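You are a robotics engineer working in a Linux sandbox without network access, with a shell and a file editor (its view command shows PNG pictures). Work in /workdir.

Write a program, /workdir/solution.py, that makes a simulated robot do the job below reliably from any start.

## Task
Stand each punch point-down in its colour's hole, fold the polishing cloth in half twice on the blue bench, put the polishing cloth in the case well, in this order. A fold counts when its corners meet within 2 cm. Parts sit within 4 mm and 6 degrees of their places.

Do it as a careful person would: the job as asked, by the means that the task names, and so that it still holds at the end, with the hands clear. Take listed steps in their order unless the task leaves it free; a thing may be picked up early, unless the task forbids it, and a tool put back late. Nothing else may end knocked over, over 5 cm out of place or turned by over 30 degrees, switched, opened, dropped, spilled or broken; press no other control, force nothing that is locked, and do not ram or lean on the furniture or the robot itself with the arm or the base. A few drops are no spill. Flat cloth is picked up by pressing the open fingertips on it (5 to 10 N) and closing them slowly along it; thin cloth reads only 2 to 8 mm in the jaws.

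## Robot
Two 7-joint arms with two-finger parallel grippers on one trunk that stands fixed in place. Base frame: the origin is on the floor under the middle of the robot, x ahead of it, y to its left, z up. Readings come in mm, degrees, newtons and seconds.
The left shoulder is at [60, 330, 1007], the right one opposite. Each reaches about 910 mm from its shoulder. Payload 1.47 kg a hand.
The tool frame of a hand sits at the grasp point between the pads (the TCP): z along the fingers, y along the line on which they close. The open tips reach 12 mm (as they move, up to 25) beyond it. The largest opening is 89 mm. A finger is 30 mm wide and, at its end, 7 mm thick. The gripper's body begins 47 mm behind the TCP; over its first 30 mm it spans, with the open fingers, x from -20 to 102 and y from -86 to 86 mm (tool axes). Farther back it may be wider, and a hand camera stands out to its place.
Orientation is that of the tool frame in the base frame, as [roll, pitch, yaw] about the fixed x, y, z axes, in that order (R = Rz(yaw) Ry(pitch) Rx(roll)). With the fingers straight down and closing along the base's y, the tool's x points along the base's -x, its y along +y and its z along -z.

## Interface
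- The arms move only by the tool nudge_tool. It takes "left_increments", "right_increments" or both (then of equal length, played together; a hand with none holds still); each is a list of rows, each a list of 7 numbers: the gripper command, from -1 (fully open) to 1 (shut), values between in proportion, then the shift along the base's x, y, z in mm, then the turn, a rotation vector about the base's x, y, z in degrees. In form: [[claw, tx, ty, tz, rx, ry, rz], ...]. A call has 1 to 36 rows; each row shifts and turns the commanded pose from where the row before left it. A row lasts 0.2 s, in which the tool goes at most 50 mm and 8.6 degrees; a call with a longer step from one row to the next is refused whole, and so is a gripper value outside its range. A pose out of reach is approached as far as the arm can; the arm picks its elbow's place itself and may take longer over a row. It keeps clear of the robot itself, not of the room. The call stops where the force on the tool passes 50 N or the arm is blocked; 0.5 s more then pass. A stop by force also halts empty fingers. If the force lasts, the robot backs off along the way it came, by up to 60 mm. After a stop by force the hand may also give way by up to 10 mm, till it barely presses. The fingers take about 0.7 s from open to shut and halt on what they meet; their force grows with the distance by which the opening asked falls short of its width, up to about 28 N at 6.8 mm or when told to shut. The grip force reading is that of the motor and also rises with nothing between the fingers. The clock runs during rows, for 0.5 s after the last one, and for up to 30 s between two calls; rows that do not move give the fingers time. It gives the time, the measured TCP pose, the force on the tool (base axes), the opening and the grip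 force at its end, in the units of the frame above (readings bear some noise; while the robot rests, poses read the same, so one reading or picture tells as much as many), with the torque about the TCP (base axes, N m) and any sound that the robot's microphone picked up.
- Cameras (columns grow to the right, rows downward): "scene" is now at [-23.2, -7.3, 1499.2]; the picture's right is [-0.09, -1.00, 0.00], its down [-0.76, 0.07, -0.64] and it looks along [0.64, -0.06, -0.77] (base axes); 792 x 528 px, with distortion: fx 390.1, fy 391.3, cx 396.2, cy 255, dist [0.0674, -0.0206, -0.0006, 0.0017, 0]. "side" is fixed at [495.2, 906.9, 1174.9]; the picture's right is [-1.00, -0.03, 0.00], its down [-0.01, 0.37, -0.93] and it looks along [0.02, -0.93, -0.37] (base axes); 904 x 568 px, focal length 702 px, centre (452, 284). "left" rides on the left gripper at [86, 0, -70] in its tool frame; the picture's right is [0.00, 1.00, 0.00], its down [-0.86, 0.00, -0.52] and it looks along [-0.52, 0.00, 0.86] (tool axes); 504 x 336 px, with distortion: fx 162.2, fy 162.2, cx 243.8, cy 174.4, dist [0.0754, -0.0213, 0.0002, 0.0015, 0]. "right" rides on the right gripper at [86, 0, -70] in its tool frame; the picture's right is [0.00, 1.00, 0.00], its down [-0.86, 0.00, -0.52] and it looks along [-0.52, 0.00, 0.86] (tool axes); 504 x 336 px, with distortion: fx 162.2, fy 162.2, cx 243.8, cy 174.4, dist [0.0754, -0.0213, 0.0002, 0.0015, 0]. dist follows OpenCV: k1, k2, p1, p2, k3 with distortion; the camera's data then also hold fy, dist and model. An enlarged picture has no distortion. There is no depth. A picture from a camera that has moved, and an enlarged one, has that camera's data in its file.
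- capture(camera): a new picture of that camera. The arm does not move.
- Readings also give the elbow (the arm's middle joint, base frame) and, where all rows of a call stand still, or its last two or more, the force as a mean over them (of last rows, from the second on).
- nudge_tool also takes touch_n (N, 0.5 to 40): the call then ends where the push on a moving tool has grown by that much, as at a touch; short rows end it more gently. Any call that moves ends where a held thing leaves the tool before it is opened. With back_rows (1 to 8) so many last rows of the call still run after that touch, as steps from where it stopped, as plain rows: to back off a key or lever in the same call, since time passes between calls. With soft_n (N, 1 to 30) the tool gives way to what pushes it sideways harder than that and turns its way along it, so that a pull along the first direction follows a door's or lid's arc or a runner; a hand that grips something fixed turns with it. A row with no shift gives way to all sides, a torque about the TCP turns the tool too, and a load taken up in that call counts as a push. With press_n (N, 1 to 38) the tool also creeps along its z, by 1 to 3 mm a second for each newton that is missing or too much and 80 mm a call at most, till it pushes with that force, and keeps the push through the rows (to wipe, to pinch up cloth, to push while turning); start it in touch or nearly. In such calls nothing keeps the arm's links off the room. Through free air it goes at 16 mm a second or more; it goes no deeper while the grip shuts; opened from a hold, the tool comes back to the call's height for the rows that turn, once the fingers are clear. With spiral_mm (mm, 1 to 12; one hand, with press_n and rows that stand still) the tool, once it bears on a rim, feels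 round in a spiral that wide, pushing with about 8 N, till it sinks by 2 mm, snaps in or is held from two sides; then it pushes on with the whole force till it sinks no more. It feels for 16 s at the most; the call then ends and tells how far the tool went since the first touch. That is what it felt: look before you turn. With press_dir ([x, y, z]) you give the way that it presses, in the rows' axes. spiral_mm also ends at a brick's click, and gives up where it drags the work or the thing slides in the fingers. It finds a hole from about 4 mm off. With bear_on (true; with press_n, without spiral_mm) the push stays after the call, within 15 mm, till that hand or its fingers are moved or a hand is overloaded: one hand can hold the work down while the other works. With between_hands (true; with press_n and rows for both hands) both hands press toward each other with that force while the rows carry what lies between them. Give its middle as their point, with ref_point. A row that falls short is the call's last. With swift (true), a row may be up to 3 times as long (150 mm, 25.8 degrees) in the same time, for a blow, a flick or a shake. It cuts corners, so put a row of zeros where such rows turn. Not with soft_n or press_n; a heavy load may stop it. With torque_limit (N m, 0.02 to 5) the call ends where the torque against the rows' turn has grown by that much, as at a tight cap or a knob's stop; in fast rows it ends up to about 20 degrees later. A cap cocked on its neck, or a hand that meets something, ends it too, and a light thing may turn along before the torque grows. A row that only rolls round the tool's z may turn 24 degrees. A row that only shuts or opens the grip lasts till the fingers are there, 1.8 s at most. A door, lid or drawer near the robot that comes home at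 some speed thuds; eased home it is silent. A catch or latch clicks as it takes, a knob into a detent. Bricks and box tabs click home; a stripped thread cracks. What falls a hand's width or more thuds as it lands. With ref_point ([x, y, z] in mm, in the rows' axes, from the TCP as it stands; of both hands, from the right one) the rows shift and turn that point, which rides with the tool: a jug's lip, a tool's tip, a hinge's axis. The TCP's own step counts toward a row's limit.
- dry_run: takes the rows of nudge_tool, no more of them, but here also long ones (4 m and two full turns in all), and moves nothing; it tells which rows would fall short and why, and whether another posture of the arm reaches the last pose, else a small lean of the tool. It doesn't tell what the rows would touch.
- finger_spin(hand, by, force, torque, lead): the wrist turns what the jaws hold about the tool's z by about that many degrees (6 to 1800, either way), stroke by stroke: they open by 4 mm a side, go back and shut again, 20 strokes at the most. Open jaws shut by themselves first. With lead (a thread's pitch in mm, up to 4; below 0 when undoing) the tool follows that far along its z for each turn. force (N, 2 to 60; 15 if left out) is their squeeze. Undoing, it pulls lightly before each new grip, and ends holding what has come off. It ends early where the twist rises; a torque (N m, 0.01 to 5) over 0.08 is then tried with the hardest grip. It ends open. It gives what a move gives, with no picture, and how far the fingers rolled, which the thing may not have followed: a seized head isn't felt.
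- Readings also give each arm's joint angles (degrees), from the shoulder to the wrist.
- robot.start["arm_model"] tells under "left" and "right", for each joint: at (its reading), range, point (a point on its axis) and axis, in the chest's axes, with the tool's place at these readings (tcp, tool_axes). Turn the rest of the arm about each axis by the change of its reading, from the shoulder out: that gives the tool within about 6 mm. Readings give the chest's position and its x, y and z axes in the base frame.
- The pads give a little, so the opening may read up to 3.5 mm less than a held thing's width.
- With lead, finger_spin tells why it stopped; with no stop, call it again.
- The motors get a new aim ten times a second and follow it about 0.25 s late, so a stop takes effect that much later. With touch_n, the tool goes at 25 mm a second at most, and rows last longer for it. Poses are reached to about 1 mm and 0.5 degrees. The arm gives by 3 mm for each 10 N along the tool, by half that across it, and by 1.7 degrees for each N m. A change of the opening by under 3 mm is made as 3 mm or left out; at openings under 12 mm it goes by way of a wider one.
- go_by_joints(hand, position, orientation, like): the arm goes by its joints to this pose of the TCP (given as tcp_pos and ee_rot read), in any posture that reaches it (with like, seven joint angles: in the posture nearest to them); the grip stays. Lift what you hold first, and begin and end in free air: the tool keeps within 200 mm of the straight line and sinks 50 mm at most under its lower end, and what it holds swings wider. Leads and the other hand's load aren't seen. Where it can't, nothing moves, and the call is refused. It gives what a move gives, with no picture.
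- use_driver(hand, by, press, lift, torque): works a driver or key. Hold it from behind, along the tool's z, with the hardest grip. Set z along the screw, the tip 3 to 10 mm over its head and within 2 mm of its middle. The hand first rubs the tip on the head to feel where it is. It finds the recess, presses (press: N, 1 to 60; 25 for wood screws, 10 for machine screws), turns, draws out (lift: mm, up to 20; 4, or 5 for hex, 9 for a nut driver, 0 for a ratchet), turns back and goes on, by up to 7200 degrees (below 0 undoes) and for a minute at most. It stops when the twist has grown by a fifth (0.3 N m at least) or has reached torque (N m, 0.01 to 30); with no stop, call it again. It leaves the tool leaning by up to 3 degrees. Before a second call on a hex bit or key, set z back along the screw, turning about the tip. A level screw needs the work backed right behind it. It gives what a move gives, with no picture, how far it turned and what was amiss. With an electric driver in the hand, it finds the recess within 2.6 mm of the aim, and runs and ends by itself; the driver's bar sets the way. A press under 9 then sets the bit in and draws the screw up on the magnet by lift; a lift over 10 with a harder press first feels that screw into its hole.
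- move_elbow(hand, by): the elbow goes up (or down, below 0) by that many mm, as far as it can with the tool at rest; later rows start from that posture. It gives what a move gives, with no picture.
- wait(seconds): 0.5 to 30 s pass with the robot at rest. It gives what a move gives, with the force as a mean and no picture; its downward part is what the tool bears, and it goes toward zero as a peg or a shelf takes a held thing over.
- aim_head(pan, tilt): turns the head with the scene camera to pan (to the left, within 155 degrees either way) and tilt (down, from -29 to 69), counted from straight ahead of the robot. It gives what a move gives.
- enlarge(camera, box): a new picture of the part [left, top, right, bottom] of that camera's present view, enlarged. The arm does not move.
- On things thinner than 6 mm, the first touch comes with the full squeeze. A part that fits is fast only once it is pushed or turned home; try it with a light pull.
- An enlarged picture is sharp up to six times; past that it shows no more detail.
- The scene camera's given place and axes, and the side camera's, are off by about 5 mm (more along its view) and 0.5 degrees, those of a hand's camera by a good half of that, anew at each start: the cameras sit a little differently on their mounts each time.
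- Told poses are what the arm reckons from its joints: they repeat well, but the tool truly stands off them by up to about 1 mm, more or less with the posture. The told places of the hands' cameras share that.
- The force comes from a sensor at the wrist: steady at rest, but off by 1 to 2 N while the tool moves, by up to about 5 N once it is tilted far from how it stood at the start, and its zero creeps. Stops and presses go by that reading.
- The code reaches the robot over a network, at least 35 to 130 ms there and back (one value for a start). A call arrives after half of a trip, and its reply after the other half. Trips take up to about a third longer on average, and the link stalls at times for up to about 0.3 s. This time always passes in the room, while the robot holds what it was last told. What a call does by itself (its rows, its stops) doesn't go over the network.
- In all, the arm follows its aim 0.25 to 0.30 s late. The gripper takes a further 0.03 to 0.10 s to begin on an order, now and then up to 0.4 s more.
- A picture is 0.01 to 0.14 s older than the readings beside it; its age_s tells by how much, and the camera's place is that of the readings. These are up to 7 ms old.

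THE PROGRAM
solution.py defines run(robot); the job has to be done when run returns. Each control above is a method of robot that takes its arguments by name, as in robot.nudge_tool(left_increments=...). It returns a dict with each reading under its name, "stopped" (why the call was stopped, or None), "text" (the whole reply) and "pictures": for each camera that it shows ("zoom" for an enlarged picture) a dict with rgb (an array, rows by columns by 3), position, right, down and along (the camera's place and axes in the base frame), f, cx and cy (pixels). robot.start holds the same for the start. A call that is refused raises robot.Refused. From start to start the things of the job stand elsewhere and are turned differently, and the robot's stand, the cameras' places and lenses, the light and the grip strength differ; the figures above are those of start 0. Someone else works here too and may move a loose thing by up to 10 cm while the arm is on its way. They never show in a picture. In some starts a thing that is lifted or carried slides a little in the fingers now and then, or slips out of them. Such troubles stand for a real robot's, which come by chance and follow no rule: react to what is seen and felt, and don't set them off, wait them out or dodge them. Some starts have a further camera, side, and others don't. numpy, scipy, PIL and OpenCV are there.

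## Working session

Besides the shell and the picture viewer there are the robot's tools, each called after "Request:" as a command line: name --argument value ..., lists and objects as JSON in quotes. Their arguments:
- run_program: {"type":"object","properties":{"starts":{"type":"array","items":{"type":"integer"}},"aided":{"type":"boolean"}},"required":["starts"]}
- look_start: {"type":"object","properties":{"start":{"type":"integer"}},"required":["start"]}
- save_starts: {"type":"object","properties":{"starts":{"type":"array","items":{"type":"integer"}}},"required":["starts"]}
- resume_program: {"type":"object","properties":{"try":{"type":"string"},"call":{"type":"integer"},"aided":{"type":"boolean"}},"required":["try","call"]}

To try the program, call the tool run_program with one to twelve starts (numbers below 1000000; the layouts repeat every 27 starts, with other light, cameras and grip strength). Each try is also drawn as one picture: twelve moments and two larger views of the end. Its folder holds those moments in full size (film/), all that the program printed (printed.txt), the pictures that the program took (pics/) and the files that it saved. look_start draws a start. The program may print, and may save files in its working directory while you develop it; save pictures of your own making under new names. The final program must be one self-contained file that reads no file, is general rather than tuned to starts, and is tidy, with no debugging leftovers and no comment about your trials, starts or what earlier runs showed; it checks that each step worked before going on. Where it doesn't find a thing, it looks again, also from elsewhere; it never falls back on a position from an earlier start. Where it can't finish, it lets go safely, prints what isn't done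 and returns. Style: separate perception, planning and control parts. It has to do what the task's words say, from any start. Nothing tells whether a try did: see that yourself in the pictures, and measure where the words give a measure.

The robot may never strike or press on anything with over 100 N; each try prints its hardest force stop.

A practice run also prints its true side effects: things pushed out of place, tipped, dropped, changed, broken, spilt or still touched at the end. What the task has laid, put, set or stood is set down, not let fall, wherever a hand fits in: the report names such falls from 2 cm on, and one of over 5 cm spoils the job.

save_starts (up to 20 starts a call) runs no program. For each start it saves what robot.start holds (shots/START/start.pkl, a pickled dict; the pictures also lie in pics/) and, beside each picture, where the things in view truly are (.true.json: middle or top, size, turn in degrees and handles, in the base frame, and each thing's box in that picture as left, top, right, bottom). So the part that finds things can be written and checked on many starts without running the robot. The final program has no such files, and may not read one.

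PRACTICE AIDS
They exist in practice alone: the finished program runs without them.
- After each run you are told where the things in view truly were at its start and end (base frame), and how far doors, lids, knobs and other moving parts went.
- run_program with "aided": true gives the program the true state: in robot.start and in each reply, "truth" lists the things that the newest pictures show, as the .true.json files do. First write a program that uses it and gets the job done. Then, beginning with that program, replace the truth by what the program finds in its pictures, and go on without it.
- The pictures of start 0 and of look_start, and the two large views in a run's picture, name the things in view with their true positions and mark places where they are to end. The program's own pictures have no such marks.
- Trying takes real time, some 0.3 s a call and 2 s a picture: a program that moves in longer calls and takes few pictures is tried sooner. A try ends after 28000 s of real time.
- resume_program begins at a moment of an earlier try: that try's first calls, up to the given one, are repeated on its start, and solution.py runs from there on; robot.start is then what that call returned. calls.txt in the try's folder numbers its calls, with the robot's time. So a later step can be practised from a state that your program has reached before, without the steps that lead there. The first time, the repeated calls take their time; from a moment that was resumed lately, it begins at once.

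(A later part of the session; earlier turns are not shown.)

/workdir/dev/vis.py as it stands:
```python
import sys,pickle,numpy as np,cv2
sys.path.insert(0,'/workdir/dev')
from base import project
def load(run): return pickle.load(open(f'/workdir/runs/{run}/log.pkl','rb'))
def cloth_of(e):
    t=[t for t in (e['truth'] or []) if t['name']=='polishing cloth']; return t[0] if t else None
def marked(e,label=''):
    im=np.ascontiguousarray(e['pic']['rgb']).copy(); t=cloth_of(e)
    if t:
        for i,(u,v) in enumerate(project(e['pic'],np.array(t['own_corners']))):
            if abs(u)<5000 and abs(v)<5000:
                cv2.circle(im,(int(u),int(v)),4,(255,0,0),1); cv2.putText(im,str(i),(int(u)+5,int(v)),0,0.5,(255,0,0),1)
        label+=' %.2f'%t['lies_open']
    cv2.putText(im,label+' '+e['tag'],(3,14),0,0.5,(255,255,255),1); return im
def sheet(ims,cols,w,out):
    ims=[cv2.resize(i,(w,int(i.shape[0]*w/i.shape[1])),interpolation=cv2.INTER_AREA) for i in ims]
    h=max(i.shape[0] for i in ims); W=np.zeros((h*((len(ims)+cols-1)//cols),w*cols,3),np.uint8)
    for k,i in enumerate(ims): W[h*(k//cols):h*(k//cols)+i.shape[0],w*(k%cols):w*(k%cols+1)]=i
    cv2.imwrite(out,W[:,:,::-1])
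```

```bash
cd /workdir; cat dev/cl.py dev/c2.py dev/c3.py
```

```text
Z=740.0; L=280.0
def unit(a): return np.array([np.cos(np.radians(a)),np.sin(np.radians(a))])
def ang(v): return float(np.degrees(np.arctan2(v[1],v[0])))
def rectify(pic,c,half,z=Z+1,res=1.0):
    n=int(2*half/res); g=(np.arange(n)-n/2+.5)*res
    X,Y=np.meshgrid(c[0]+g,c[1]+g,indexing='ij'); P=np.stack([X.ravel(),Y.ravel(),np.full(n*n,z)],1)
    uv=project(pic,P).reshape(n,n,2).astype(np.float32)
    return cv2.remap(pic['rgb'],uv[...,0],uv[...,1],cv2.INTER_LINEAR)
def yellow(im):
    f=im.astype(np.float32); r,g,bl=f[...,0],f[...,1],f[...,2]
    return ((g-bl)>0.22*g+4)&(g>0.62*r)
def cloth_truth(b):
    t=[t for t in b.shot['truth'] if t['name']=='polishing cloth']
    return t[0] if t else None
def top(b,c,tag,r=220,h=330):
    b.path('left',[([*b.pos('left')[:2],max(b.pos('left')[2],Z+110)],None),([c[0]-20,c[1],Z+h],down(0,20))],w=89,step=48)
    p=b.zoom_on('left',ring(c,r,Z),tag); t=cloth_truth(b)
    print(tag,b.last['time_s'],'(%d)'%(time.time()-b.t0),t['own_corners'],t['lies_open'],t['top_z']); b.save(); return p,t
def inward(pic,k,r=30):
    a=np.arange(0,360,3); P=np.array([[*(k[:2]+r*unit(x)),Z+1] for x in a]); uv=np.round(project(pic,P)).astype(int)
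    uv=np.clip(uv,0,np.array(pic['rgb'].shape[1::-1])-1); m=yellow(pic['rgb'])[uv[:,1],uv[:,0]]
    return ang(np.sum([unit(x) for x in a[m]],0)),m.sum()*3
def near(a,ref,per=180): return ref+(a-ref+per/2)%per-per/2
def pinch_rows(w,n=5): return [[gcmd(w*(1-(i+1)/n)),0,0,0,0,0,0] for i in range(n)]+[[1,0,0,0,0,0,0]]
def pinch(b,h,p,yaw,w=30,press=7,hz=27):
    b.path(h,[([p[0],p[1],Z+90],down(yaw)),([p[0],p[1],Z+hz+6],down(yaw)),([p[0],p[1],Z+hz],down(yaw))],w=w,step=48)
    b.hold(h,w,2,press_n=press)
    b.grip[h]=1; b.nudge(**{h+'_increments':pinch_rows(w)},press_n=press); b.show(h,'pinched')
    return b.last[h+'_finger_force']>10
def wrist_dist(h,p,R):
    z=R[:,2]; F=np.array(p)-247*z; v=F-SH[h]; u=v-z*(v@z); return np.linalg.norm(v-76*u/np.linalg.norm(u))
def lean(h,p,yaw,least=0):
    a=azim(h,p); ax=np.array([np.sin(np.radians(a)),-np.cos(np.radians(a)),0])
    for t in range(least,75,1):
        R=Rot.from_rotvec(ax*t,degrees=True).as_matrix()@down(yaw)
        if wrist_dist(h,p,R)<625: break
    return (np.array(p,float),R)
def W(h,xy,z,yaw,least=0): return lean(h,[xy[0],xy[1],Z+z],yaw,least)
def outline(pic,c,half=260):
    m=yellow(rectify(pic,c,half)).astype(np.uint8); m=cv2.morphologyEx(m,cv2.MORPH_OPEN,np.ones((2,2)))
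    cs,_=cv2.findContours(m,cv2.RETR_EXTERNAL,cv2.CHAIN_APPROX_NONE); k=max(cs,key=cv2.contourArea)[:,0,::-1].astype(float)
    return k-half+.5+np.array(c[:2])
def pinch(b,h,p,yaw,w=50,press=7,hz=27,n=7):
    if h=='left': b.path(h,[W(h,p,90,yaw),W(h,p,hz+6,yaw),W(h,p,hz,yaw)],w=w,step=48)
    else: b.path(h,[W(h,p,90,yaw),W(h,p,hz+6,yaw),W(h,p,hz,yaw)],w=w,step=48)
    b.grip[h]=1; b.nudge(**{h+'_increments':[[gcmd(w),0,0,0,0,0,0]]*2+pinch_rows(w,n)},press_n=press); b.show(h,'pinched')
    return b.last[h+'_gripper_width']>1.0
def pinch_corner(b,h,pic,k,w=50,off=42,**kw):
    a,arc=inward(pic,k); yaw=near(a,azim(h,k)); p=k[:2]+unit(a)*off; print('corner',k,'inward',round(a),arc)
    return pinch(b,h,p,yaw,w,**kw),p,yaw,a
def perp(u): return np.array([-u[1],u[0]])
def drag(b,p,goal,y1,y2,w=55):
    b.path('left',[W('left',p,50,y1),W('left',goal,45,y2),W('left',goal,32,y2)],step=35); b.hold('left',w)
def expose(b,T):
    c=T['polishing cloth']; xe=T['blue bench']['top'][0]-405
    pic,t=top(b,c['centre'],'start',150)
    O=outline(pic,c['centre']); mid=O.mean(0); d=unit(55)
    q=O[np.argmax((O-mid)@d-0.6*np.abs((O-mid)@[-d[1],d[0]]))]; p=q-d*25
    pinch(b,'left',p,55,60,hz=27); g=np.array([xe+320,620.])
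    drag(b,p,g,55,55,60)
    pic,t=top(b,(mid+g-p),'drag1',200); K=np.array(t['own_corners'])
    ok,p,yaw,a=pinch_corner(b,'left',pic,K[2])
    drag(b,p,[xe+90,290],yaw,yaw+wrap(45-a)*.6)
    return top(b,[xe+200,420],'drag2',220)
def open_both(b,w):
    b.grip={'left':gcmd(w),'right':gcmd(w)}; b.nudge(left_increments=[[gcmd(w),0,0,0,0,0,0]],right_increments=[[gcmd(w),0,0,0,0,0,0]])
def two_hand(b,T,pic,t,V,iR=2,iL=1):
    xe=T['blue bench']['top'][0]-405; K=np.array(t['own_corners']); A,B=K[iR],K[iL]
    aA,_=inward(pic,A); aB,_=inward(pic,B); phi0=ang((B-A)[:2]); print('hem',phi0,np.linalg.norm(B-A),aA,aB)
    if V==1:
        pr=A[:2]+unit(aA)*42; yr=aA; pl=B[:2]+unit(aB)*42; yl=aB-180; span=205; ur,ul=45,-45; hang=250
    else:
        pr=A[:2]+unit(aA-45)*22+unit(aA+45)*38; yr=aA-45; pl=B[:2]+unit(aB+45)*22+unit(aB-45)*38; yl=aB+45-180; span=232; ur,ul=0,0; hang=237
    okl=pinch(b,'left',pl,yl); b.cap('left','pinchL')
    b.path('right',[W('right',[400,0],250,yr)],w=50)
    okr=pinch(b,'right',pr,yr); b.cap('right','pinchR')
    if not(okl and okr): b.save(); return None
    phi=70; eu=unit(phi); ev=perp(eu); PR=np.array([xe+190,260.])
    def at(v,h,s=span): return W('left',PR+ev*v+eu*s,h+25,phi+ul),W('right',PR+ev*v,h+25,phi+ur)
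    def go(L,step=40): b.both([x[0] for x in L],[x[1] for x in L],step=step); b.show('left'); b.show('right')
    m=(pl+pr)/2; u=unit(phi0)
    go([(W('left',m+u*span*.48+perp(u)*60,170,phi0+ul),W('right',m-u*span*.48+perp(u)*60,170,phi0+ur)),at(30,hang+45,span-5)])
    go([at(-70,hang+25)])
    b.cap('side','hang'); print(cloth_truth(b)['own_corners']); b.cap('scene','hang')
    go([at(-60,hang+5),at(115,hang-140)],30)
    b.cap('left','half'); b.cap('right','half'); Kc=np.array(cloth_truth(b)['own_corners']); print('frame',np.round((Kc[:,:2]-PR)@np.c_[eu,ev]),Kc[:,2])
    far=[i for i in range(4) if i not in(iR,iL)]; vb=np.mean((Kc[far,:2]-PR)@ev)
    go([at(vb+100,70),at(vb+45,14),at(vb+42,6)],25)
    b.cap('left','down'); b.cap('right','down')
    open_both(b,60)
    b.both([W('left',b.pos('left'),110,phi+ul),W('left',b.pos('left'),250,0)],[W('right',b.pos('right'),150,phi+ur),W('right',[400,-100],300,40)])
    c=PR+eu*span/2+ev*(vb+75)
    pic,t=top(b,c,'fold1',190); Kc=np.array(t['own_corners']); print('frame',np.round((Kc[:,:2]-PR)@np.c_[eu,ev]),Kc[:,2]); b.cap('side','fold1')
    return pic,t,eu,ev
TIP=25.0
def pose(h,xy,z,yaw,free=False,lim=615):
    """fingertip at xy, z above bench; lean about closing axis (or radially if free) till in reach"""
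    t3=np.array([xy[0],xy[1],Z+z]); a=azim(h,xy)
    ax=np.array([np.sin(np.radians(a)),-np.cos(np.radians(a)),0]); sg=1 if abs(wrap(yaw-a))<90 else -1
    for t in range(0,60):
        R=Rot.from_rotvec(ax*t,degrees=True).as_matrix()@down(yaw) if free else down(yaw,sg*t)
        p=t3-TIP*R[:,2]
        if wrist_dist(h,p,R)<lim: break
    return p,R
def tilt_of(R): return np.degrees(np.arccos(-R[2,2]))
def pinch2(b,P,yaws,w=50,press=7,n=7):
    way={h:[] for h in P}
    for h in P:
        t=tilt_of(pose(h,P[h],0,yaws[h])[1]); z0=1+12*np.sin(np.radians(t))
        way[h]=[pose(h,P[h],z,yaws[h]) for z in(70,z0+6,z0)]; b.grip[h]=gcmd(w)
    if len(P)==2: b.both(way['left'],way['right'],step=48)
    else: b.path(h,way[h],step=48)
    rows=[[gcmd(w),0,0,0,0,0,0]]*2+pinch_rows(w,n)
    for h in P: b.grip[h]=1
    b.nudge(**{h+'_increments':rows for h in P},press_n=press)
    for h in P: b.show(h,'pinched tilt %d'%tilt_of(b.rot(h)))
    return all(b.last[h+'_gripper_width']>1 for h in P)
def pair(b,pts,step=40):
    """pts: (right xy, phi, span, height)"""
    Ls=[pose('left',np.array(p)+unit(f)*s,z,f) for p,f,s,z in pts]; Rs=[pose('right',p,z,f,free=z>120) for p,f,s,z in pts]
    b.both(Ls,Rs,step=step); b.show('left'); b.show('right')
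def peek(b,tag,c,r=230):
    b.zoom_on('scene',np.r_[ring(c,r,Z),ring(c,r*.6,Z+250)],tag); t=cloth_truth(b); print(tag,t and t['own_corners'])
def report(t):
    K=np.array(t['own_corners']); print('  d01 %.0f d12 %.0f d23 %.0f d30 %.0f d02 %.0f d13 %.0f'%tuple(np.linalg.norm(K[i]-K[j]) for i,j in((0,1),(1,2),(2,3),(3,0),(0,2),(1,3))))
def away(b,c,tag,r=220):
    l,r_=b.pos('left'),b.pos('right'); b.grip={'left':-1,'right':b.grip['right']} if 0 else b.grip
    b.both([(l+[0,0,70],None),([c[0]-20,c[1],Z+330],down(0,20))],[(r_+[0,-10,90],None),([400,-60,Z+330],down(50))],step=48)
    p=b.zoom_on('left',ring(c,r,Z),tag); t=cloth_truth(b)
    print(tag,b.last['time_s'],'(%d)'%(time.time()-b.t0),t['own_corners'],t['lies_open'],t['top_z']); report(t); b.save(); return p,t
def layout(T):
    c=T['gift case']; xe=T['blue bench']['top'][0]-405
    yc=max((np.array(c['centre'])+Rz(c['yaw'])@[sx*148,sy*116,0])[1] for sx in(-1,1) for sy in(-1,1)); return xe,yc
def spread(b,T,pic,t,iR=2,iL=1):
    xe,yc=layout(T); K=np.array(t['own_corners']); A,B=K[iR],K[iL]
    aA,_=inward(pic,A); aB,_=inward(pic,B); phi0=ang((B-A)[:2]); print('hem',phi0,np.linalg.norm(B-A),aA,aB)
    pr=A[:2]+unit(aA-45)*23+unit(aA+45)*39; yr=aA-45; pl=B[:2]+unit(aB+45)*23+unit(aB-45)*39; yl=wrap(aB+45-180)
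    b.both([pose('left',pl,150,yl)],[pose('right',[400,0],250,yr)],step=48)
    if not pinch2(b,{'left':pl,'right':pr},{'left':yl,'right':yr}): b.save(); return None
    span=238; s0=min(span,np.linalg.norm(pl-pr)); f0=ang(pl-pr); yR=yc+55
    pair(b,[(pr,f0,s0,130),(pr,f0,span,285)]); peek(b,'hang0',(pr+pl)/2)
    pair(b,[([xe+5,yR],90,span,285),([xe+5,yR],90,span,255)]); peek(b,'hang1',[xe+100,yR+120])
    pair(b,[([xe+150,yR],90,span,125),([xe+255,yR],90,span,35),([xe+275,yR],90,span,20)],30); peek(b,'laid',[xe+150,yR+120])
    open_both(b,60)
    return away(b,[xe+170,yR+120],'flat')
def tent(b,T,pic,t,w=50):
    xe,yc=layout(T); K=np.array(t['own_corners'])[:,:2]
    M=[(K[i]+K[(i+1)%4])/2 for i in range(4)]; i=int(np.argmin([m[1] for m in M])); mr,ml=M[i],M[(i+2)%4]; f=ang(ml-mr); u=unit(f); v=-perp(u)
    pr,pl=mr+u*23,ml-u*23; span=np.linalg.norm(pl-pr)
    b.both([pose('left',pl,150,f)],[pose('right',pr-u*40,200,f)],step=48)
    if not pinch2(b,{'left':pl,'right':pr},{'left':f,'right':f},w): b.save(); return None
    peek(b,'tpinch',(pr+pl)/2)
    pair(b,[(pr,f,span,80),(pr,f,span,155)],30); peek(b,'tent',(pr+pl)/2)
    pair(b,[(pr-v*75,f,span,150),(pr-v*70,f,span,130),(pr+v*10,f,span,55),(pr+v*65,f,span,14),(pr+v*80,f,span,10)],25); peek(b,'tlaid',(pr+pl)/2)
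    open_both(b,50)
    return away(b,(pr+pl)/2+v*25,'fold1',190)
def second(b,T,pic,t,w=50,press=8):
    O=outline(pic,t['centre']); (cx,cy),(a,c),th=cv2.minAreaRect(O.astype(np.float32)); print('strip',cx,cy,a,c,th)
    f=near(th if a>c else th+90,90); u=unit(f); K=np.array(t['own_corners'])[:,:2]; m=np.array([cx,cy]); m=m+u*((K.mean(0)-m)@u); yaw=f-90
    if not pinch2(b,{'left':m},{'left':yaw},w,press): b.save(); return None
    peek(b,'spinch',m)
    b.path('left',[pose('left',m,80,yaw),pose('left',m,160,yaw)],step=30); peek(b,'shang',m); b.cap('left','shang')
    b.path('left',[pose('left',m+u*s,z,yaw) for s,z in((-40,150),(-35,130),(45,55),(100,16),(115,12))],step=25); peek(b,'slaid',m); b.cap('left','slaid')
    b.hold('left',50)
    pic,t=top(b,m+u*55,'fold2',140,260); report(t); return pic,t
def pose(h,xy,z,yaw,free=False,lim=None):
    lim=lim or (612 if z<120 else 595)
    t3=np.array([xy[0],xy[1],Z+z]); a=azim(h,xy)
    ax=np.array([np.sin(np.radians(a)),-np.cos(np.radians(a)),0]); sg=1 if abs(wrap(yaw-a))<90 else -1
    for t in range(0,60):
        R=Rot.from_rotvec(ax*t,degrees=True).as_matrix()@down(yaw) if free else down(yaw,sg*t)
        p=t3-TIP*R[:,2]
        if wrist_dist(h,p,R)<lim: break
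    return p,R
def pinch2(b,P,yaws,w=50,press=6,n=7):
    way={h:[] for h in P}
    for h in P:
        t=tilt_of(pose(h,P[h],0,yaws[h])[1]); z0=-1+10*np.sin(np.radians(t))
        way[h]=[pose(h,P[h],z,yaws[h]) for z in(60,z0+6,z0)]; b.grip[h]=gcmd(w)
    if len(P)==2: b.both(way['left'],way['right'],step=48)
    else: b.path(h,way[h],step=48)
    b.nudge(**{h+'_increments':[[gcmd(w),0,0,0,0,0,0]]*3 for h in P},press_n=press)
    for h in P: b.show(h,'pressed')
    ws=np.linspace(w,11,10); ext=lambda w: np.sqrt(55**2-(w/2-9)**2)
    rows=[[gcmd(c),0,0,max(ext(c)-ext(a),0.06),0,0,0] for a,c in zip(ws,ws[1:])]
    b.nudge(**{h+'_increments':rows for h in P},press_n=press)
    for h in P: b.show(h,'gathered'); b.grip[h]=1
    b.nudge(**{h+'_increments':[[1,0,0,0,0,0,0]] for h in P})
    for h in P: b.show(h,'pinched tilt %d'%tilt_of(b.rot(h)))
    for h in P:
        if b.last[h+'_finger_force']<15:
            b.nudge(**{h+'_increments':[[1,0,0,2,0,0,0],[gcmd(b.last[h+'_gripper_width']+5),0,0,0,0,0,0],[1,0,0,0,0,0,0]]}); b.show(h,'regrip')
    return all(b.last[h+'_gripper_width']>1 for h in P)
def press_drag(b,p,goals,yaw,dyaw=0,press=5,h='left'):
    b.path(h,[pose(h,p,z,yaw) for z in(60,7,1)],w=0,step=48)
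    b.hold(h,0,3,press_n=press); b.show(h,'on'); z=b.pos(h)[2]-Z-TIP
    rows=b.rows(h,[pose(h,g,z,yaw+dyaw*(i+1)/len(goals)) for i,g in enumerate(goals)],step=30)
    b.nudge(**{h+'_increments':rows},press_n=press); b.show(h,'dragged')
def pair(b,pts,step=40):
    Ls=[pose('left',np.array(p)+unit(f)*s,z,f) for p,f,s,z in pts]; Rs=[pose('right',p,z,f,free=fr) for (p,f,s,z),fr in zip(pts,[pair.free or q[3]>120 for q in pts])]
    b.both(Ls,Rs,step=step); b.show('left'); b.show('right')
pair.free=False
def expose(b,T):
    c=T['polishing cloth']; xe,yc=layout(T)
    pic,t=top(b,c['centre'],'start',150)
    O=outline(pic,c['centre']); mid=O.mean(0); d=unit(55)
    q=O[np.argmax((O-mid)@d-0.6*np.abs((O-mid)@[-d[1],d[0]]))]; p=q-d*25
    pinch2(b,{'left':p},{'left':55},60); g=np.array([xe+320,yc+460.])
    drag(b,p,g,55,55,60)
    pic,t=top(b,(mid+g-p),'drag1',200); K=np.array(t['own_corners'])
    a,arc=inward(pic,K[2]); p=K[2,:2]+unit(a)*28; yaw=near(a,azim('left',p))
    press_drag(b,p,[[xe+60,yc+90]],yaw,wrap(45-a)*.6)
    return top(b,[xe+190,yc+240],'drag2',220)
def spread(b,T,pic,t,iR=2,iL=1):
    xe,yc=layout(T); K=np.array(t['own_corners']); A,B=K[iR],K[iL]
    aA,_=inward(pic,A); aB,_=inward(pic,B); phi0=ang((B-A)[:2]); print('hem',phi0,np.linalg.norm(B-A),aA,aB)
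    pr=A[:2]+unit(aA-45)*23+unit(aA+45)*39; yr=aA-45; pl=B[:2]+unit(aB+45)*23+unit(aB-45)*39; yl=wrap(aB+45-180)
    b.both([pose('left',pl,150,yl)],[pose('right',[400,0],250,yr)],step=48)
    if not pinch2(b,{'left':pl,'right':pr},{'left':yl,'right':yr}): b.save(); return None
    span=236; s0=min(span,np.linalg.norm(pl-pr)); f0=ang(pl-pr); yR=yc+75; pair.free=False
    pair(b,[(pr,f0,s0,130),(pr,f0,span,270),([xe-35,yR],90,span,270)])
    for i in range(5):
        b.nudge(left_increments=[[1,0,5,0,0,0,0]]); F=np.array(b.last['right_contact_force'])-b.last['left_contact_force']; span+=5; print('stretch',span,np.linalg.norm(b.pos('left')-b.pos('right')),F)
        if F[1]>2.5: break
    span-=3
    peek(b,'hang1',[xe+100,yR+120]); pair.free=True
    X=max(x for x in range(100,280,10) if tilt_of(pose('right',[xe+x,yR],20,90,True)[1])<=23); print('X',X)
    pair(b,[([xe-35,yR],90,span,90),([xe+10,yR],90,span,35)],45); peek(b,'comb',[xe+100,yR+120])
    pair(b,[([xe+X-30,yR],90,span,28),([xe+X,yR],90,span,16)],30); peek(b,'laid',[xe+150,yR+120]); pair.free=False
    open_both(b,60)
    return away(b,[xe+X-130,yR+120],'flat')
def tent(b,T,pic,t,iR=2,iL=1,w=44):
    xe,yc=layout(T); K3=np.array(t['own_corners']); K=K3[:,:2]; jR,jL=(iR+1)%4,(iL-1)%4
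    f=ang(K[iL]-K[iR]); u=unit(f); v=-perp(u); Lh=np.linalg.norm(K[iL]-K[iR])
    mid=lambda i,j:(K[i]+K[j])/2 if K3[j,2]>738 else K[i]+unit(ang(K[j]-K[i]))*Lh/2
    mr,ml=mid(iR,jR),mid(iL,jL); f=ang(ml-mr); u=unit(f); v=-perp(u)
    pr,pl=mr+u*23,ml-u*23; span=np.linalg.norm(pl-pr)
    b.both([pose('left',pl,150,f)],[pose('right',pr-u*40,200,f)],step=48)
    if not pinch2(b,{'left':pl,'right':pr},{'left':f,'right':f},w): b.save(); return None
    peek(b,'tpinch',(pr+pl)/2); pair.free=True
    pair(b,[(pr+v*20,f,span,60),(pr+v*30,f,span,155)],30); peek(b,'tent',(pr+pl)/2)
    q=pr+v*(xe+35-pr[0])/v[0]
    pair(b,[(q,f,span,150),(q+v*5,f,span,130),(q+v*85,f,span,55),(q+v*140,f,span,14),(q+v*155,f,span,10)],25); peek(b,'tlaid',(pr+pl)/2); pair.free=False
    open_both(b,50)
    return away(b,q+u*span/2+v*100,'fold1',190)
```

```bash
cd /workdir; cat dev/c4.py dev/c5.py dev/c6.py dev/e12.py; cat dev/show.py
```

```text
ext=lambda w: np.sqrt(55**2-(w/2-9)**2)
def pinch2(b,P,yaws,w=50,press=6,n=9):
    way={h:[] for h in P}
    for h in P:
        t=tilt_of(pose(h,P[h],0,yaws[h])[1]); z0=-1+10*np.sin(np.radians(t))
        way[h]=[pose(h,P[h],z,yaws[h]) for z in(60,z0+6,z0)]; b.grip[h]=gcmd(w)
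    if len(P)==2: b.both(way['left'],way['right'],step=48)
    else: b.path(h,way[h],step=48)
    ws=np.linspace(w,9,n+1)
    def rows(h):
        u=unit(yaws[h])*.4
        return [[gcmd(w),0,0,0,0,0,0]]*3+[[gcmd(c),*(u*(-1)**i),max(ext(c)-ext(a),0),0,0,0] for i,(a,c) in enumerate(zip(ws,ws[1:]))]
    b.nudge(**{h+'_increments':rows(h) for h in P},press_n=press)
    for h in P: b.show(h,'gathered'); b.grip[h]=1
    b.nudge(**{h+'_increments':[[gcmd(9),0,0,2.5,0,0,0],[1,0,0,.5,0,0,0],[1,0,0,.5,0,0,0]] for h in P})
    for h in P: b.show(h,'pinched tilt %d'%tilt_of(b.rot(h)))
    for h in P:
        if b.last[h+'_finger_force']<15:
            b.nudge(**{h+'_increments':[[gcmd(b.last[h+'_gripper_width']+5),0,0,0,0,0,0],[1,0,0,0,0,0,0]]}); b.show(h,'regrip')
    return all(b.last[h+'_gripper_width']>1 for h in P)
def pair(b,pts,step=40,du=(0,0)):
    Ls=[pose('left',np.array(p)+unit(f)*s,z,f+du[0]) for p,f,s,z in pts]; Rs=[pose('right',p,z,f+du[1],free=pair.free or z>120) for p,f,s,z in pts]
    b.both(Ls,Rs,step=step)
pair.free=False
def spread(b,T,pic,t,iR=2,iL=1,V=1):
    xe,yc=layout(T); K=np.array(t['own_corners']); A,B=K[iR],K[iL]
    aA,_=inward(pic,A); aB,_=inward(pic,B); phi0=ang((B-A)[:2]); print('hem',phi0,np.linalg.norm(B-A),aA,aB)
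    if V==3: pr=A[:2]+unit(aA-45)*23+unit(aA+45)*39; yr=aA-45; pl=B[:2]+unit(aB+45)*23+unit(aB-45)*39; yl=wrap(aB+45-180); span=240; du=(0,0)
    else: pr=A[:2]+unit(aA)*40; yr=aA; pl=B[:2]+unit(aB)*40; yl=wrap(aB-180); span=205; du=(-35,25)
    b.both([pose('left',pl,150,yl)],[pose('right',[400,0],250,yr)],step=48)
    if not pinch2(b,{'left':pl,'right':pr},{'left':yl,'right':yr},50 if V==3 else 44): b.save(); return None
    s0=min(span,np.linalg.norm(pl-pr)); f0=ang(pl-pr); yR=yc+75; pair.free=False
    pair(b,[(pr,f0,s0,130),(pr,f0,span,275),([xe-35,yR],90,span,275)],du=du)
    for i in range(6):
        b.nudge(left_increments=[[1,0,6,0,0,0,0]]); F=np.array(b.last['right_contact_force'])-b.last['left_contact_force']; span+=6; print('stretch',span,F.round(1))
        if F[1]>2: break
    span-=4
    peek(b,'hang1',[xe+100,yR+120]); pair.free=V==1
    X=max(x for x in range(100,280,10) if tilt_of(pose('right',[xe+x,yR],20,90,V==1)[1])<=27); print('X',X)
    pair(b,[([xe-35,yR],90,span,90),([xe+10,yR],90,span,40),([xe+X,yR],90,span,40)],40,du); peek(b,'laid',[xe+150,yR+120])
    pair(b,[([xe+X-12,yR],90,span,18),([xe+X-26,yR],90,span,6 if V==1 else 3)],12,du); peek(b,'back',[xe+150,yR+120]); pair.free=False
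    if V==3:
        rows=[[1,0,0,0,0,0,0]]*4+[[gcmd(w),4,0,0,0,0,0] for w in np.linspace(10,54,6)]
        b.nudge(left_increments=rows,right_increments=rows,press_n=4); b.grip={h:gcmd(54) for h in SH}; b.show('left'); b.show('right')
    else: open_both(b,60)
    return away(b,[xe+X-130,yR+120],'flat')
DN=[0,0,-1]
def extreme(pic,c,d,off=28):
    O=outline(pic,c,300); q=O[np.argmax(O@unit(d))]; a,arc=inward(pic,q,25); return q,q+unit(a)*off,a,arc
def pinpose(h,p,z): return pose(h,p,z,azim(h,p) if h=='right' else 20,free=True)
def slide(b,ways,press=6,step=30):
    """ways: hand -> list of xy; hands already pressing"""
    z={h:b.pos(h)[2]+TIP*b.rot(h)[2,2]-Z for h in ways}
    W_={h:[pinpose(h,p,z[h]) for p in ways[h]] for h in ways}
    n=[max(len(b.rows(h,W_[h][:i+1],step))-len(b.rows(h,W_[h][:i],step)) for h in ways) for i in range(len(next(iter(ways.values()))))]
    b.play({h:b.rows(h,W_[h],n=n) for h in ways},press_n=press,press_dir=DN)
def pin(b,P,press=6):
    for h in P: b.grip[h]=1
    way={h:[pinpose(h,P[h],z+8*np.sin(np.radians(tilt_of(pinpose(h,P[h],0)[1])))) for z in(70,7,1)] for h in P}
    if len(P)==2: b.both(way['left'],way['right'],step=48)
    else: b.path(h,way[h],step=48)
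    b.nudge(**{h+'_increments':[[1,0,0,0,0,0,0]]*3 for h in P},press_n=press,press_dir=DN)
def wiper(b,T,pr,pl,tag):
    xe,yc=layout(T); yR=yc+60
    b.grip={'left':1,'right':1}
    b.both([pinpose('left',pl,150)],[pinpose('right',pr-unit(50)*60,220)],step=48)
    pin(b,{'left':pl,'right':pr}); d=np.linalg.norm(pl-pr); f0=ang(pl-pr); q=np.array([xe+30,yR]); F0=np.array(b.last['right_contact_force'])
    fs=np.linspace(f0,90,6)[1:]; Rs=[pr+(q-pr)*s for s in np.linspace(0,1,6)[1:]]
    slide(b,{'right':Rs,'left':[r+unit(f)*d for r,f in zip(Rs,fs)]}); F0=np.array(b.last['right_contact_force']); out=[]
    while d<262:
        d+=8; slide(b,{'left':[q+[0,d]]}); F=np.array(b.last['right_contact_force'])-F0; out.append((round(d),round(F[1],1),b.last['left_contact_force'][1]))
        if F[1]>1.5: d-=4; break
    print('wiper',round(f0),out); peek(b,tag+'_hang',[xe+60,yR+120],180)
    X=max(x for x in range(100,300,10) if tilt_of(pinpose('right',[xe+x,yR],0)[1])<=27); XL=min(X+100,310); fe=90-np.degrees(np.arcsin((XL-X)/d))
    Rs=[q+[(X-30)*s,0] for s in(.33,.66,1)]; fs=[90+(fe-90)*s for s in(.33,.66,1)]
    slide(b,{'right':Rs,'left':[r+unit(f)*d for r,f in zip(Rs,fs)]}); b.show('left'); b.show('right')
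    b.grip['left']=-1 if 0 else 1
    return away(b,[xe+X-130,yR+150],tag,240)
def away(b,c,tag,r=220):
    l,r_=b.pos('left'),b.pos('right'); two=r_[1]>0
    WL=[(l+[0,0,70],None),([c[0]-10,c[1],Z+320],down(0,20))]; WR=[(r_+[0,-10,90],None),([420,-40,Z+300],down(40))]
    if two:
        n=[2,max(len(b.rows('left',WL,48)),len(b.rows('right',WR,48)))-1]; rows={'left':b.rows('left',WL,n=n),'right':b.rows('right',WR,n=n)}
    else: rows={'left':b.rows('left',WL,48)}
    for r2 in rows['left'][2:]: r2[0]=-1
    b.grip['left']=-1; b.play(rows)
    p=b.zoom_on('left',ring(c,r,Z),tag); t=cloth_truth(b)
    print(tag,b.last['time_s'],'(%d)'%(time.time()-b.t0),[[round(x) for x in k] for k in t['own_corners']],t['lies_open'],t['top_z']); report(t); b.save(); return p,t
def flatten(b,T):
    c=T['polishing cloth']; xe,yc=layout(T)
    pic,t=top(b,c['centre'],'start',150); K=np.array(t['own_corners'])
    a,_=inward(pic,K[2]); p=K[2,:2]+unit(a)*28; g=np.array([xe+430,yc+190])
    pin(b,{'left':p}); slide(b,{'left':[p+[80,15],g]}); pic,t=away(b,[xe+290,yc+220],'drag1'); iR=3
    for n in range(4):
        K=np.array(t['own_corners']); f=ang((K[(iR-1)%4]-K[iR])[:2]); q,pr,a,arc=extreme(pic,t['centre'],f-135)
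        if n==0 or tilt_of(pinpose('right',pr,0)[1])>25:
            pin(b,{'left':pr}); slide(b,{'left':[np.array([xe+50,yc+70])]}); pic,t=away(b,[xe+190,yc+200],'station%d'%n)
            K=np.array(t['own_corners']); f=ang((K[(iR-1)%4]-K[iR])[:2]); q,pr,a,arc=extreme(pic,t['centre'],f-135)
        q2,pl,a2,arc2=extreme(pic,t['centre'],f-45); print('pair',q.round(),arc,q2.round(),arc2)
        if pr[0]<xe+12: pr=pr+unit(f)*(xe+12-pr[0])
        pic,t=wiper(b,T,pr,pl,'wipe%d'%n); iR=(iR+1)%4; K=np.array(t['own_corners'])
        if min(np.linalg.norm(K[i]-K[i-1]) for i in range(4))>283: return pic,t
def tent(b,T,pic,t,w=60):
    xe,yc=layout(T); K=np.array(t['own_corners'])[:,:2]
    M=[(K[i]+K[(i+1)%4])/2 for i in range(4)]; i=int(np.argmin([m[1] for m in M])); mr,ml=M[i],M[(i+2)%4]; f=ang(ml-mr); u=unit(f); v=-perp(u)
    pr,pl=mr+u*21,ml-u*21; span=np.linalg.norm(pl-pr)-2
    b.both([pose('left',pl,150,f)],[pose('right',pr-u*40,200,f)],step=48)
    if not pinch2(b,{'left':pl,'right':pr},{'left':f,'right':f},w,n=11): b.save(); return None
    pair.free=True
    pair(b,[(pr+v*10,f,span,60),(pr+v*15,f,span,150)],30); peek(b,'tent',(pr+pl)/2)
    q=pr+v*(xe+45-pr[0])/v[0]
    pair(b,[(q,f,span,145),(q+v*5,f,span,125),(q+v*80,f,span,55),(q+v*130,f,span,16),(q+v*145,f,span,10)],25); peek(b,'tlaid',(pr+pl)/2); pair.free=False
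    open_both(b,50)
    return away(b,q+u*span/2+v*100,'fold1',190)+(v,)
def second(b,T,pic,t,v,pitch):
    O=outline(pic,t['centre']); K=np.array(t['own_corners'])[:,:2]; (cx,cy),(a,c),th=cv2.minAreaRect(O.astype(np.float32))
    f=near(th if a>c else th+90,90); u=unit(f); v=-perp(u); far=O[O@v>(O@v).max()-25]; m0=u*((far@u).max()+(far@u).min())/2; m0=m0+v*np.max(O[np.abs((O-m0)@u)<20]@v); yaw=f-90; m=m0-v*13
    if not pinch2(b,{'left':m},{'left':yaw},60,n=11): b.save(); return None
    def P(xy,z,pt,roll=0):
        R=down(yaw,pt,roll); return np.array([xy[0],xy[1],Z+z])-TIP*R[:,2],R
    peek(b,'spinch',m); m=m-v*50
    b.path('left',[P(m,100,pitch*.5),P(m,215,pitch),P(m-u*60,215,pitch)],step=30); peek(b,'shang',m); b.cap('left','shang'); m=m-u*60
    b.path('left',[P(m+u*s,z,pitch,-r) for s,z,r in((10,180,0),(110,85,10),(175,30,20),(195,20,20))],step=25); peek(b,'slaid',m+u*100)
    b.hold('left',50)
    return away(b,m+u*110,'fold2',150)
def tp(xy,z,yaw,pt=0,roll=0):
    R=down(yaw,pt,roll); return np.array([xy[0],xy[1],Z+z])-TIP*R[:,2],R
def spreadmax(t):
    K=np.array(t['own_corners']); return max(np.linalg.norm(a-c) for a in K for c in K)
def peek(b,tag,c,r=230):
    b.zoom_on('scene',np.r_[ring(c,r,Z),ring(c,r*.6,Z+250)],tag); t=cloth_truth(b); print(tag,[[round(x) for x in k] for k in t['own_corners']],'max %.0f'%spreadmax(t))
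def second(b,T,pic,t,pitch=45,end=5,mode='pivot'):
    xe,yc=layout(T)
    O=outline(pic,t['centre']); (cx,cy),(a,c),th=cv2.minAreaRect(O.astype(np.float32))
    f=near(th if a>c else th+90,90); u=unit(f); v=-perp(u); far=O[O@v>(O@v).max()-25]; m0=u*((far@u).max()+(far@u).min())/2; m0=m0+v*np.max(O[np.abs((O-m0)@u)<20]@v); yaw=f-90; m=m0-v*9
    if not pinch2(b,{'left':m},{'left':yaw},60,n=11): b.save(); return None
    y=yc+215
    b.path('left',[tp(m-v*20,100,yaw,pitch*.5),tp(m-v*40,220,yaw,pitch),tp([xe-20,y],220,90,pitch)],step=35); peek(b,'shang',[xe+50,y-50],140)
    if mode=='pivot': P=((-20,140,pitch,0),(30,105,pitch*.7,10),(75,55,pitch*.35,20),(105,25,end,25),(185,14,end,25))
    else: P=((-20,60,pitch,0),(15,30,pitch*.5,10),(60,20,end,20),(185,14,end,25))
    b.path('left',[tp([xe+x,y],z,90,pt,r) for x,z,pt,r in P],step=22); peek(b,'slaid',[xe+110,y-60],140)
    b.hold('left',40)
    return away(b,[xe+110,y-60],'fold2',140)
def carry(b,T,pic,t,at=75,w=60):
    xe,yc=layout(T); h='right'
    O=outline(pic,t['centre']); (cx,cy),(a,c),th=cv2.minAreaRect(O.astype(np.float32)); f=near(th,0,90); v=unit(f); u=perp(v)
    m=u*((O@u).max()-at); m=m+v*(np.max(O[np.abs((O-m)@u)<35]@v)-9); yaw=f+180
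    b.path('left',[([450,520,1080],down(0))],step=48)
    b.path(h,[pose(h,m,200,yaw)],step=48)
    if not pinch2(b,{h:m},{h:yaw},w,8,n=11): b.save(); return None
    peek(b,'cpinch',m,140)
    W_=T['case well']; c=np.array(W_['top'][:2]); d=near(W_['yaw'],azim(h,c)); e=unit(d)
    def P(s,z,pt):
        return tp(c+e*s,z,d,pt)
    b.path(h,[pose(h,m-v*30,90,yaw),pose(h,m-v*40,210,yaw)],step=30); peek(b,'chang',m,140)
    b.path(h,[pose(h,c*.5+m*.5,230,(yaw+d)/2),P(150,220,40),P(150,150,40)],step=40); peek(b,'cwell',c,160)
    b.path(h,[P(100,125,35),P(55,75,30),P(30,42,28),P(-70,22,25)],step=22); peek(b,'claid',c,160)
    b.hold(h,45); b.path(h,[P(-80,120,20),P(-90,260,20)],w=45); b.hold(h,89)
    b.zoom_on(h,ring(c,160,Z),'well'); t=cloth_truth(b); print('well',t['own_corners'],spreadmax(t),t['lies_open'],t['top_z']); b.save()
def run(robot):
    b=Bot(robot); b.cap('scene','all'); T=truth(b.shot)
    pic=b.zoom_on('left',ring(T['polishing cloth']['centre'],190,Z),'fold1'); t=cloth_truth(b)
    r=second(b,T,pic,t)
    if r: carry(b,T,*r)
#!/usr/bin/env python3
import sys,glob,os,re; sys.path.insert(0,'/workdir/dev')
from vis import *
run=sys.argv[1]; cols=int(sys.argv[2]); w=int(sys.argv[3]); pat=sys.argv[4] if len(sys.argv)>4 else '.'
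ims=[]
for d in sorted(glob.glob(f'/workdir/runs/{run}*')):
    n=os.path.basename(d)
    if not os.path.exists(d+'/log.pkl'): continue
    ims+=[marked(e,n[4:]) for e in load(n) if re.search(pat,e['tag'])]
sheet(ims,cols,w,'/workdir/v/a.png')
```

Request:
resume_program --try "015_start16" --call 36 --aided true

```text
start 16: the program ran to its end; ended at 108 s after 19 calls; force stops 0; side effects: none; picture: runs/016_start16/film.png
truly, at the start (base frame, mm): gift case middle [697.0, -49.0, 771.0], turned -169.0 degrees; white grip punch middle [671.0, -369.0, 802.0], turned -89.0 degrees; yellow grip punch middle [547.0, -372.0, 804.0], turned -89.0 degrees; orange grip punch middle [733.0, -367.0, 806.0], turned -89.0 degrees; red grip punch middle [609.0, -370.0, 808.0], turned -89.0 degrees; pink grip punch middle [764.0, -366.0, 810.0], turned -89.0 degrees; purple grip punch middle [517.0, -372.0, 812.0], turned -89.0 degrees; blue grip punch middle [641.0, -369.0, 814.0], turned -89.0 degrees; green grip punch middle [702.0, -368.0, 816.0], turned -89.0 degrees; black grip punch middle [579.0, -371.0, 818.0], turned -89.0 degrees; polishing cloth middle [531.0, 209.0, 756.0], its own corners [[541.0, 264.0, 741.0], [602.0, 203.0, 773.0], [623.0, 123.0, 741.0], [427.0, 215.0, 741.0]], 37% lying open; blue bench top [805.0, 50.0, 740.0], turned -90.0 degrees; case well top [693.0, -31.0, 746.0], turned -169.0 degrees
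truly, at the end (base frame, mm): gift case middle [697.0, -49.0, 771.0], turned -169.0 degrees; white grip punch middle [671.0, -369.0, 802.0], turned -89.0 degrees; yellow grip punch middle [547.0, -372.0, 804.0], turned -89.0 degrees; orange grip punch middle [733.0, -367.0, 806.0], turned -89.0 degrees; red grip punch middle [609.0, -370.0, 808.0], turned -89.0 degrees; pink grip punch middle [764.0, -366.0, 810.0], turned -89.0 degrees; purple grip punch middle [517.0, -372.0, 812.0], turned -89.0 degrees; blue grip punch middle [641.0, -369.0, 814.0], turned -89.0 degrees; green grip punch middle [702.0, -368.0, 816.0], turned -89.0 degrees; black grip punch middle [579.0, -371.0, 818.0], turned -89.0 degrees; polishing cloth middle [522.0, 263.0, 749.0], its own corners [[495.0, 280.0, 741.0], [442.0, 207.0, 745.0], [435.0, 219.0, 743.0], [436.0, 220.0, 741.0]], 26% lying open; blue bench top [805.0, 50.0, 740.0], turned -90.0 degrees; case well top [693.0, -31.0, 746.0], turned -169.0 degrees
gathered 79.2 l [614, 309] 767.6 F [-0.9, 0.0, 6.7] w 6.2 2.2
pinched tilt 0 80.7 l [613, 310] 768.0 F [0.5, -0.2, 0.9] w 4.3 27.5
shang [[396, 282, 775], [367, 294, 776], [376, 306, 773], [391, 303, 771]] max 31
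slaid [[495, 280, 741], [442, 207, 745], [435, 219, 743], [436, 220, 741]] max 90
fold2 94.6 (108) [[495, 280, 741], [442, 207, 745], [435, 219, 743], [436, 220, 741]] 0.26 765.0
  d01 90 d12 14 d23 2 d30 84 d02 86 d13 15
SHORT right [564. 255. 953.] [487.2 100.5 997. ] [51.2, 60.4, 17.3, 20.9, -36.7, 118.7, -50.9]
SHORT right [564. 255. 760.] [491.6 108.9 985.5] [54.1, 60.3, 7.2, 23.8, -31.0, 114.8, -55.2]
gathered 106.5 r [502, 70] 920.0 F [0.9, 0.5, -0.1] w 9.4 0.0
pinched tilt 30 107.9 r [502, 70] 923.4 F [0.8, 0.5, -0.3] w 0.0 22.2
```

```bash
cd /workdir; python3 dev/show.py 016 3 600
```

```text
(no output)
```

View /workdir/v/a.png

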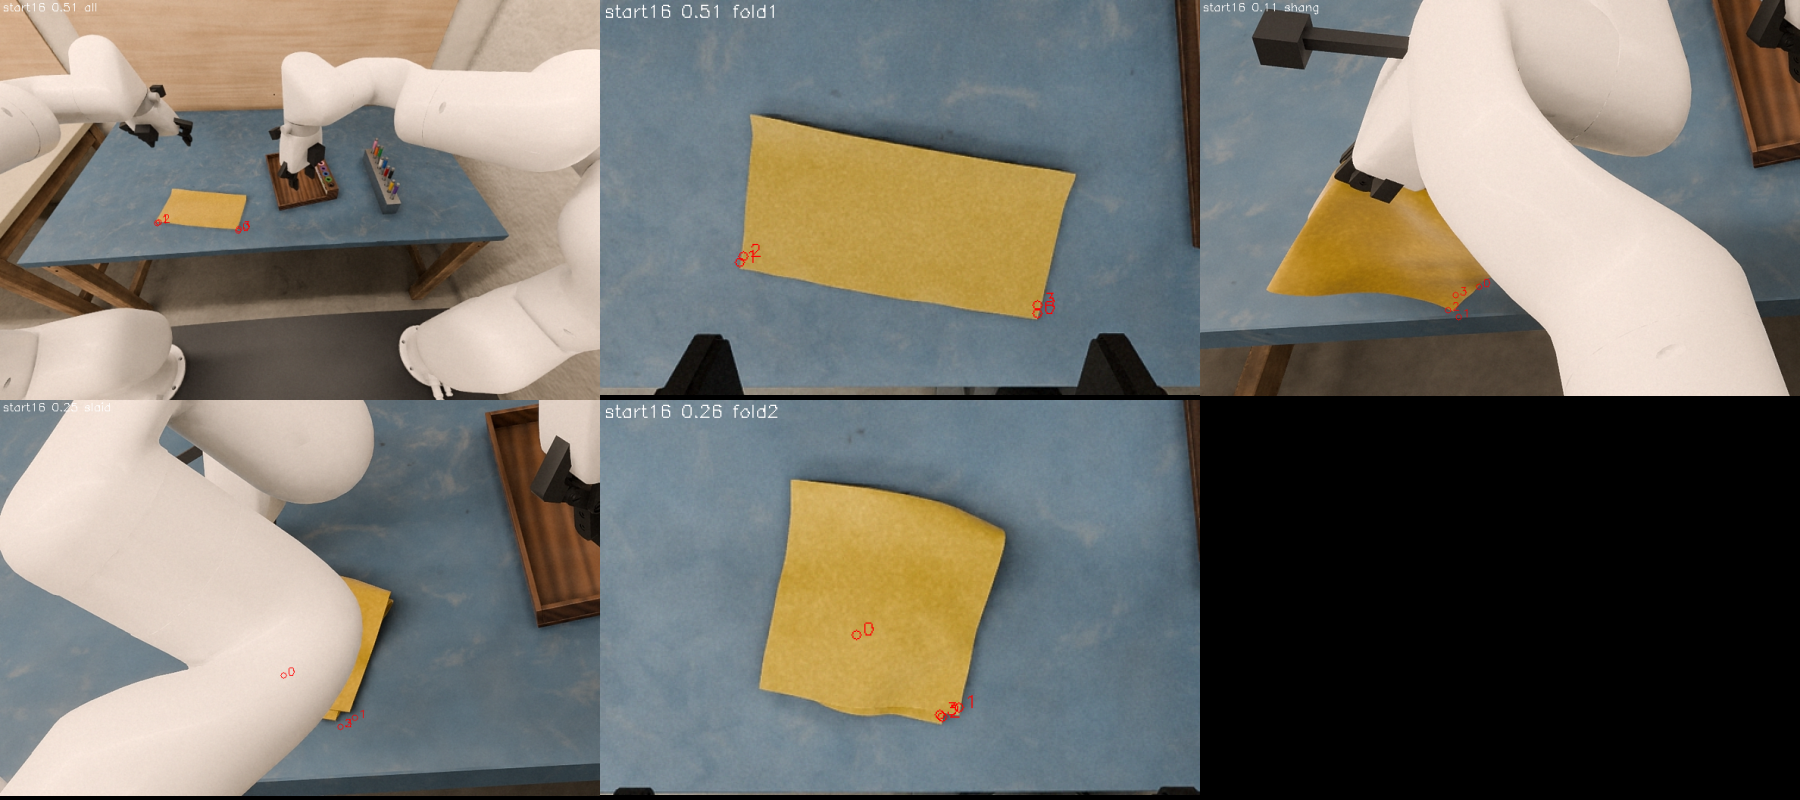

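```bash
cd /workdir; python3 dev/show.py 015 5 400 'wipe.$|tent|tlaid|fold1'; cat runs/015_start7/printed.txt | cut -c1-220 | tail -22; python3 - <<'E'
import json,glob,numpy as np
for s in range(27):
    T={}
    for f in glob.glob(f'/workdir/shots/{s}/pics/*scene*.true.json'):
        d=json.load(open(f)); d=d if isinstance(d,list) else d.get('things',d)
        for t in d: T[t['name']]=t
    try:
        c=T['gift case']; w=T['case well']; xe=T['blue bench']['top'][0]-405
        print(s,'xe',round(xe),'by',T['blue bench']['top'][1],'case',c['centre'][:2],c['yaw'],'dL %.0f dR %.0f'%(np.hypot(w['top'][0]-60,w['top'][1]-330),np.hypot(w['top'][0]-60,w['top'][1]+330)),'cloth',T['polishing cloth']['centre'][:2])
    except Exception as e: print(s,e,T.keys())
E
```

```text
wiper 168 [(230, np.float64(0.1), -2.4), (238, np.float64(-0.1), -2.7), (246, np.float64(-0.4), -2.2), (254, np.float64(0.3), -3.3), (262, np.float64(0.4), -3.3), (270, np.float64(1.6), -4.2)]
wipe3_hang [[355.0, 505.0, 542.0], [384.0, 530.0, 740.0], [407.0, 231.0, 742.0], [349.0, 250.0, 543.0]]
 118.2 l [660, 512] 765.6 F [-1.5, -0.5, 6.1] w 0.0 22.7
 118.2 r [592, 244] 769.5 F [-1.7, 0.3, 7.7] w 0.0 22.3
wipe3 121.9 (221) [[382, 554, 741], [673, 508, 741], [618, 223, 741], [329, 276, 741]] 0.98 754.0
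  d01 295 d12 290 d23 294 d30 283 d02 407 d13 415
gathered 132.6 l [524, 510] 766.5 F [-0.5, -0.3, 5.7] w 9.1 1.3
gathered 132.6 r [478, 268] 767.4 F [-0.2, -0.7, 5.4] w 7.5 1.4
pinched tilt 0 138.6 l [523, 510] 766.7 F [0.5, -0.3, 0.1] w 2.9 11.6
pinched tilt 11 138.6 r [477, 268] 768.1 F [0.7, 0.8, 3.0] w 2.9 21.3
regrip 140.0 l [523, 510] 766.9 F [0.6, -0.1, 0.1] w 2.3 21.1
tent [[529.0, 531.0, 759.0], [552.0, 518.0, 761.0], [481.0, 236.0, 778.0], [496.0, 253.0, 768.0]]
tlaid [[462.0, 547.0, 743.0], [465.0, 535.0, 741.0], [427.0, 242.0, 741.0], [409.0, 261.0, 741.0]]
fold1 150.0 (292) [[462, 547, 743], [465, 535, 741], [424, 245, 741], [400, 267, 741]] 0.52 760.0
  d01 13 d12 293 d23 33 d30 287 d02 304 d13 276
gathered 158.1 l [563, 376] 766.5 F [0.0, -1.0, 5.6] w 8.1 1.3
pinched tilt 0 159.5 l [562, 376] 766.6 F [0.8, -0.1, 0.9] w 2.3 17.3
spinch [[485.0, 539.0, 744.0], [481.0, 527.0, 741.0], [456.0, 244.0, 741.0], [427.0, 259.0, 741.0]]
shang [[491.0, 349.0, 768.0], [506.0, 338.0, 766.0], [532.0, 319.0, 782.0], [469.0, 312.0, 774.0]]
slaid [[488.0, 369.0, 745.0], [504.0, 355.0, 745.0], [537.0, 350.0, 742.0], [449.0, 434.0, 741.0]]
fold2 169.0 (352) [[488, 369, 742], [504, 354, 744], [537, 350, 742], [446, 431, 741]] 0.29 784.0
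  d01 22 d12 33 d23 122 d30 75 d02 53 d13 96
0 xe 350 by 150.0 case [584.0, 55.0] -21.0 dL 594 dR 634 cloth [578.0, 357.0]
1 xe 350 by 50.0 case [700.0, -64.0] -178.0 dL 741 dR 700 cloth [505.0, 218.0]
2 xe 350 by 100.0 case [633.0, -26.0] 60.0 dL 693 dR 658 cloth [595.0, 313.0]
3 xe 400 by 50.0 case [640.0, -72.0] 76.0 dL 723 dR 649 cloth [538.0, 262.0]
4 xe 350 by 100.0 case [707.0, -45.0] 172.0 dL 742 dR 717 cloth [552.0, 258.0]
5 xe 400 by 100.0 case [673.0, -53.0] -103.0 dL 705 dR 658 cloth [555.0, 295.0]
6 xe 350 by 200.0 case [690.0, 84.0] 170.0 dL 672 dR 767 cloth [549.0, 434.0]
7 xe 350 by 150.0 case [696.0, 9.0] 66.0 dL 731 dR 732 cloth [580.0, 359.0]
8 xe 450 by 50.0 case [686.0, -80.0] 92.0 dL 764 dR 692 cloth [677.0, 242.0]
9 xe 400 by 50.0 case [708.0, -91.0] 104.0 dL 786 dR 710 cloth [548.0, 296.0]
10 xe 350 by 0.0 case [736.0, -103.0] 33.0 dL 820 dR 718 cloth [514.0, 234.0]
11 xe 250 by 50.0 case [682.0, -45.0] -19.0 dL 731 dR 671 cloth [444.0, 318.0]
12 xe 400 by 150.0 case [699.0, 48.0] 85.0 dL 717 dR 758 cloth [531.0, 357.0]
13 xe 350 by 100.0 case [618.0, -22.0] -153.0 dL 644 dR 639 cloth [495.0, 351.0]
14 xe 300 by 50.0 case [624.0, -90.0] -47.0 dL 700 dR 595 cloth [402.0, 262.0]
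15 xe 350 by 150.0 case [594.0, 2.0] 172.0 dL 619 dR 641 cloth [478.0, 325.0]
16 xe 400 by 50.0 case [697.0, -49.0] -169.0 dL 729 dR 700 cloth [531.0, 209.0]
17 xe 350 by 50.0 case [741.0, -128.0] 45.0 dL 839 dR 719 cloth [546.0, 232.0]
18 xe 350 by 150.0 case [661.0, 57.0] 162.0 dL 657 dR 729 cloth [565.0, 397.0]
19 xe 300 by 150.0 case [571.0, 83.0] 8.0 dL 578 dR 648 cloth [519.0, 358.0]
20 xe 350 by 150.0 case [682.0, 99.0] 179.0 dL 657 dR 767 cloth [476.0, 340.0]
21 xe 350 by 150.0 case [616.0, -22.0] 134.0 dL 663 dR 654 cloth [542.0, 345.0]
22 xe 350 by 100.0 case [612.0, -59.0] 169.0 dL 668 dR 627 cloth [512.0, 340.0]
23 xe 350 by 50.0 case [660.0, -62.0] 48.0 dL 736 dR 665 cloth [550.0, 266.0]
24 xe 350 by 50.0 case [610.0, -115.0] -24.0 dL 713 dR 577 cloth [484.0, 274.0]
25 xe 350 by 0.0 case [706.0, -107.0] 171.0 dL 772 dR 693 cloth [511.0, 237.0]
26 xe 350 by 100.0 case [638.0, -37.0] -125.0 dL 665 dR 639 cloth [548.0, 299.0]
```

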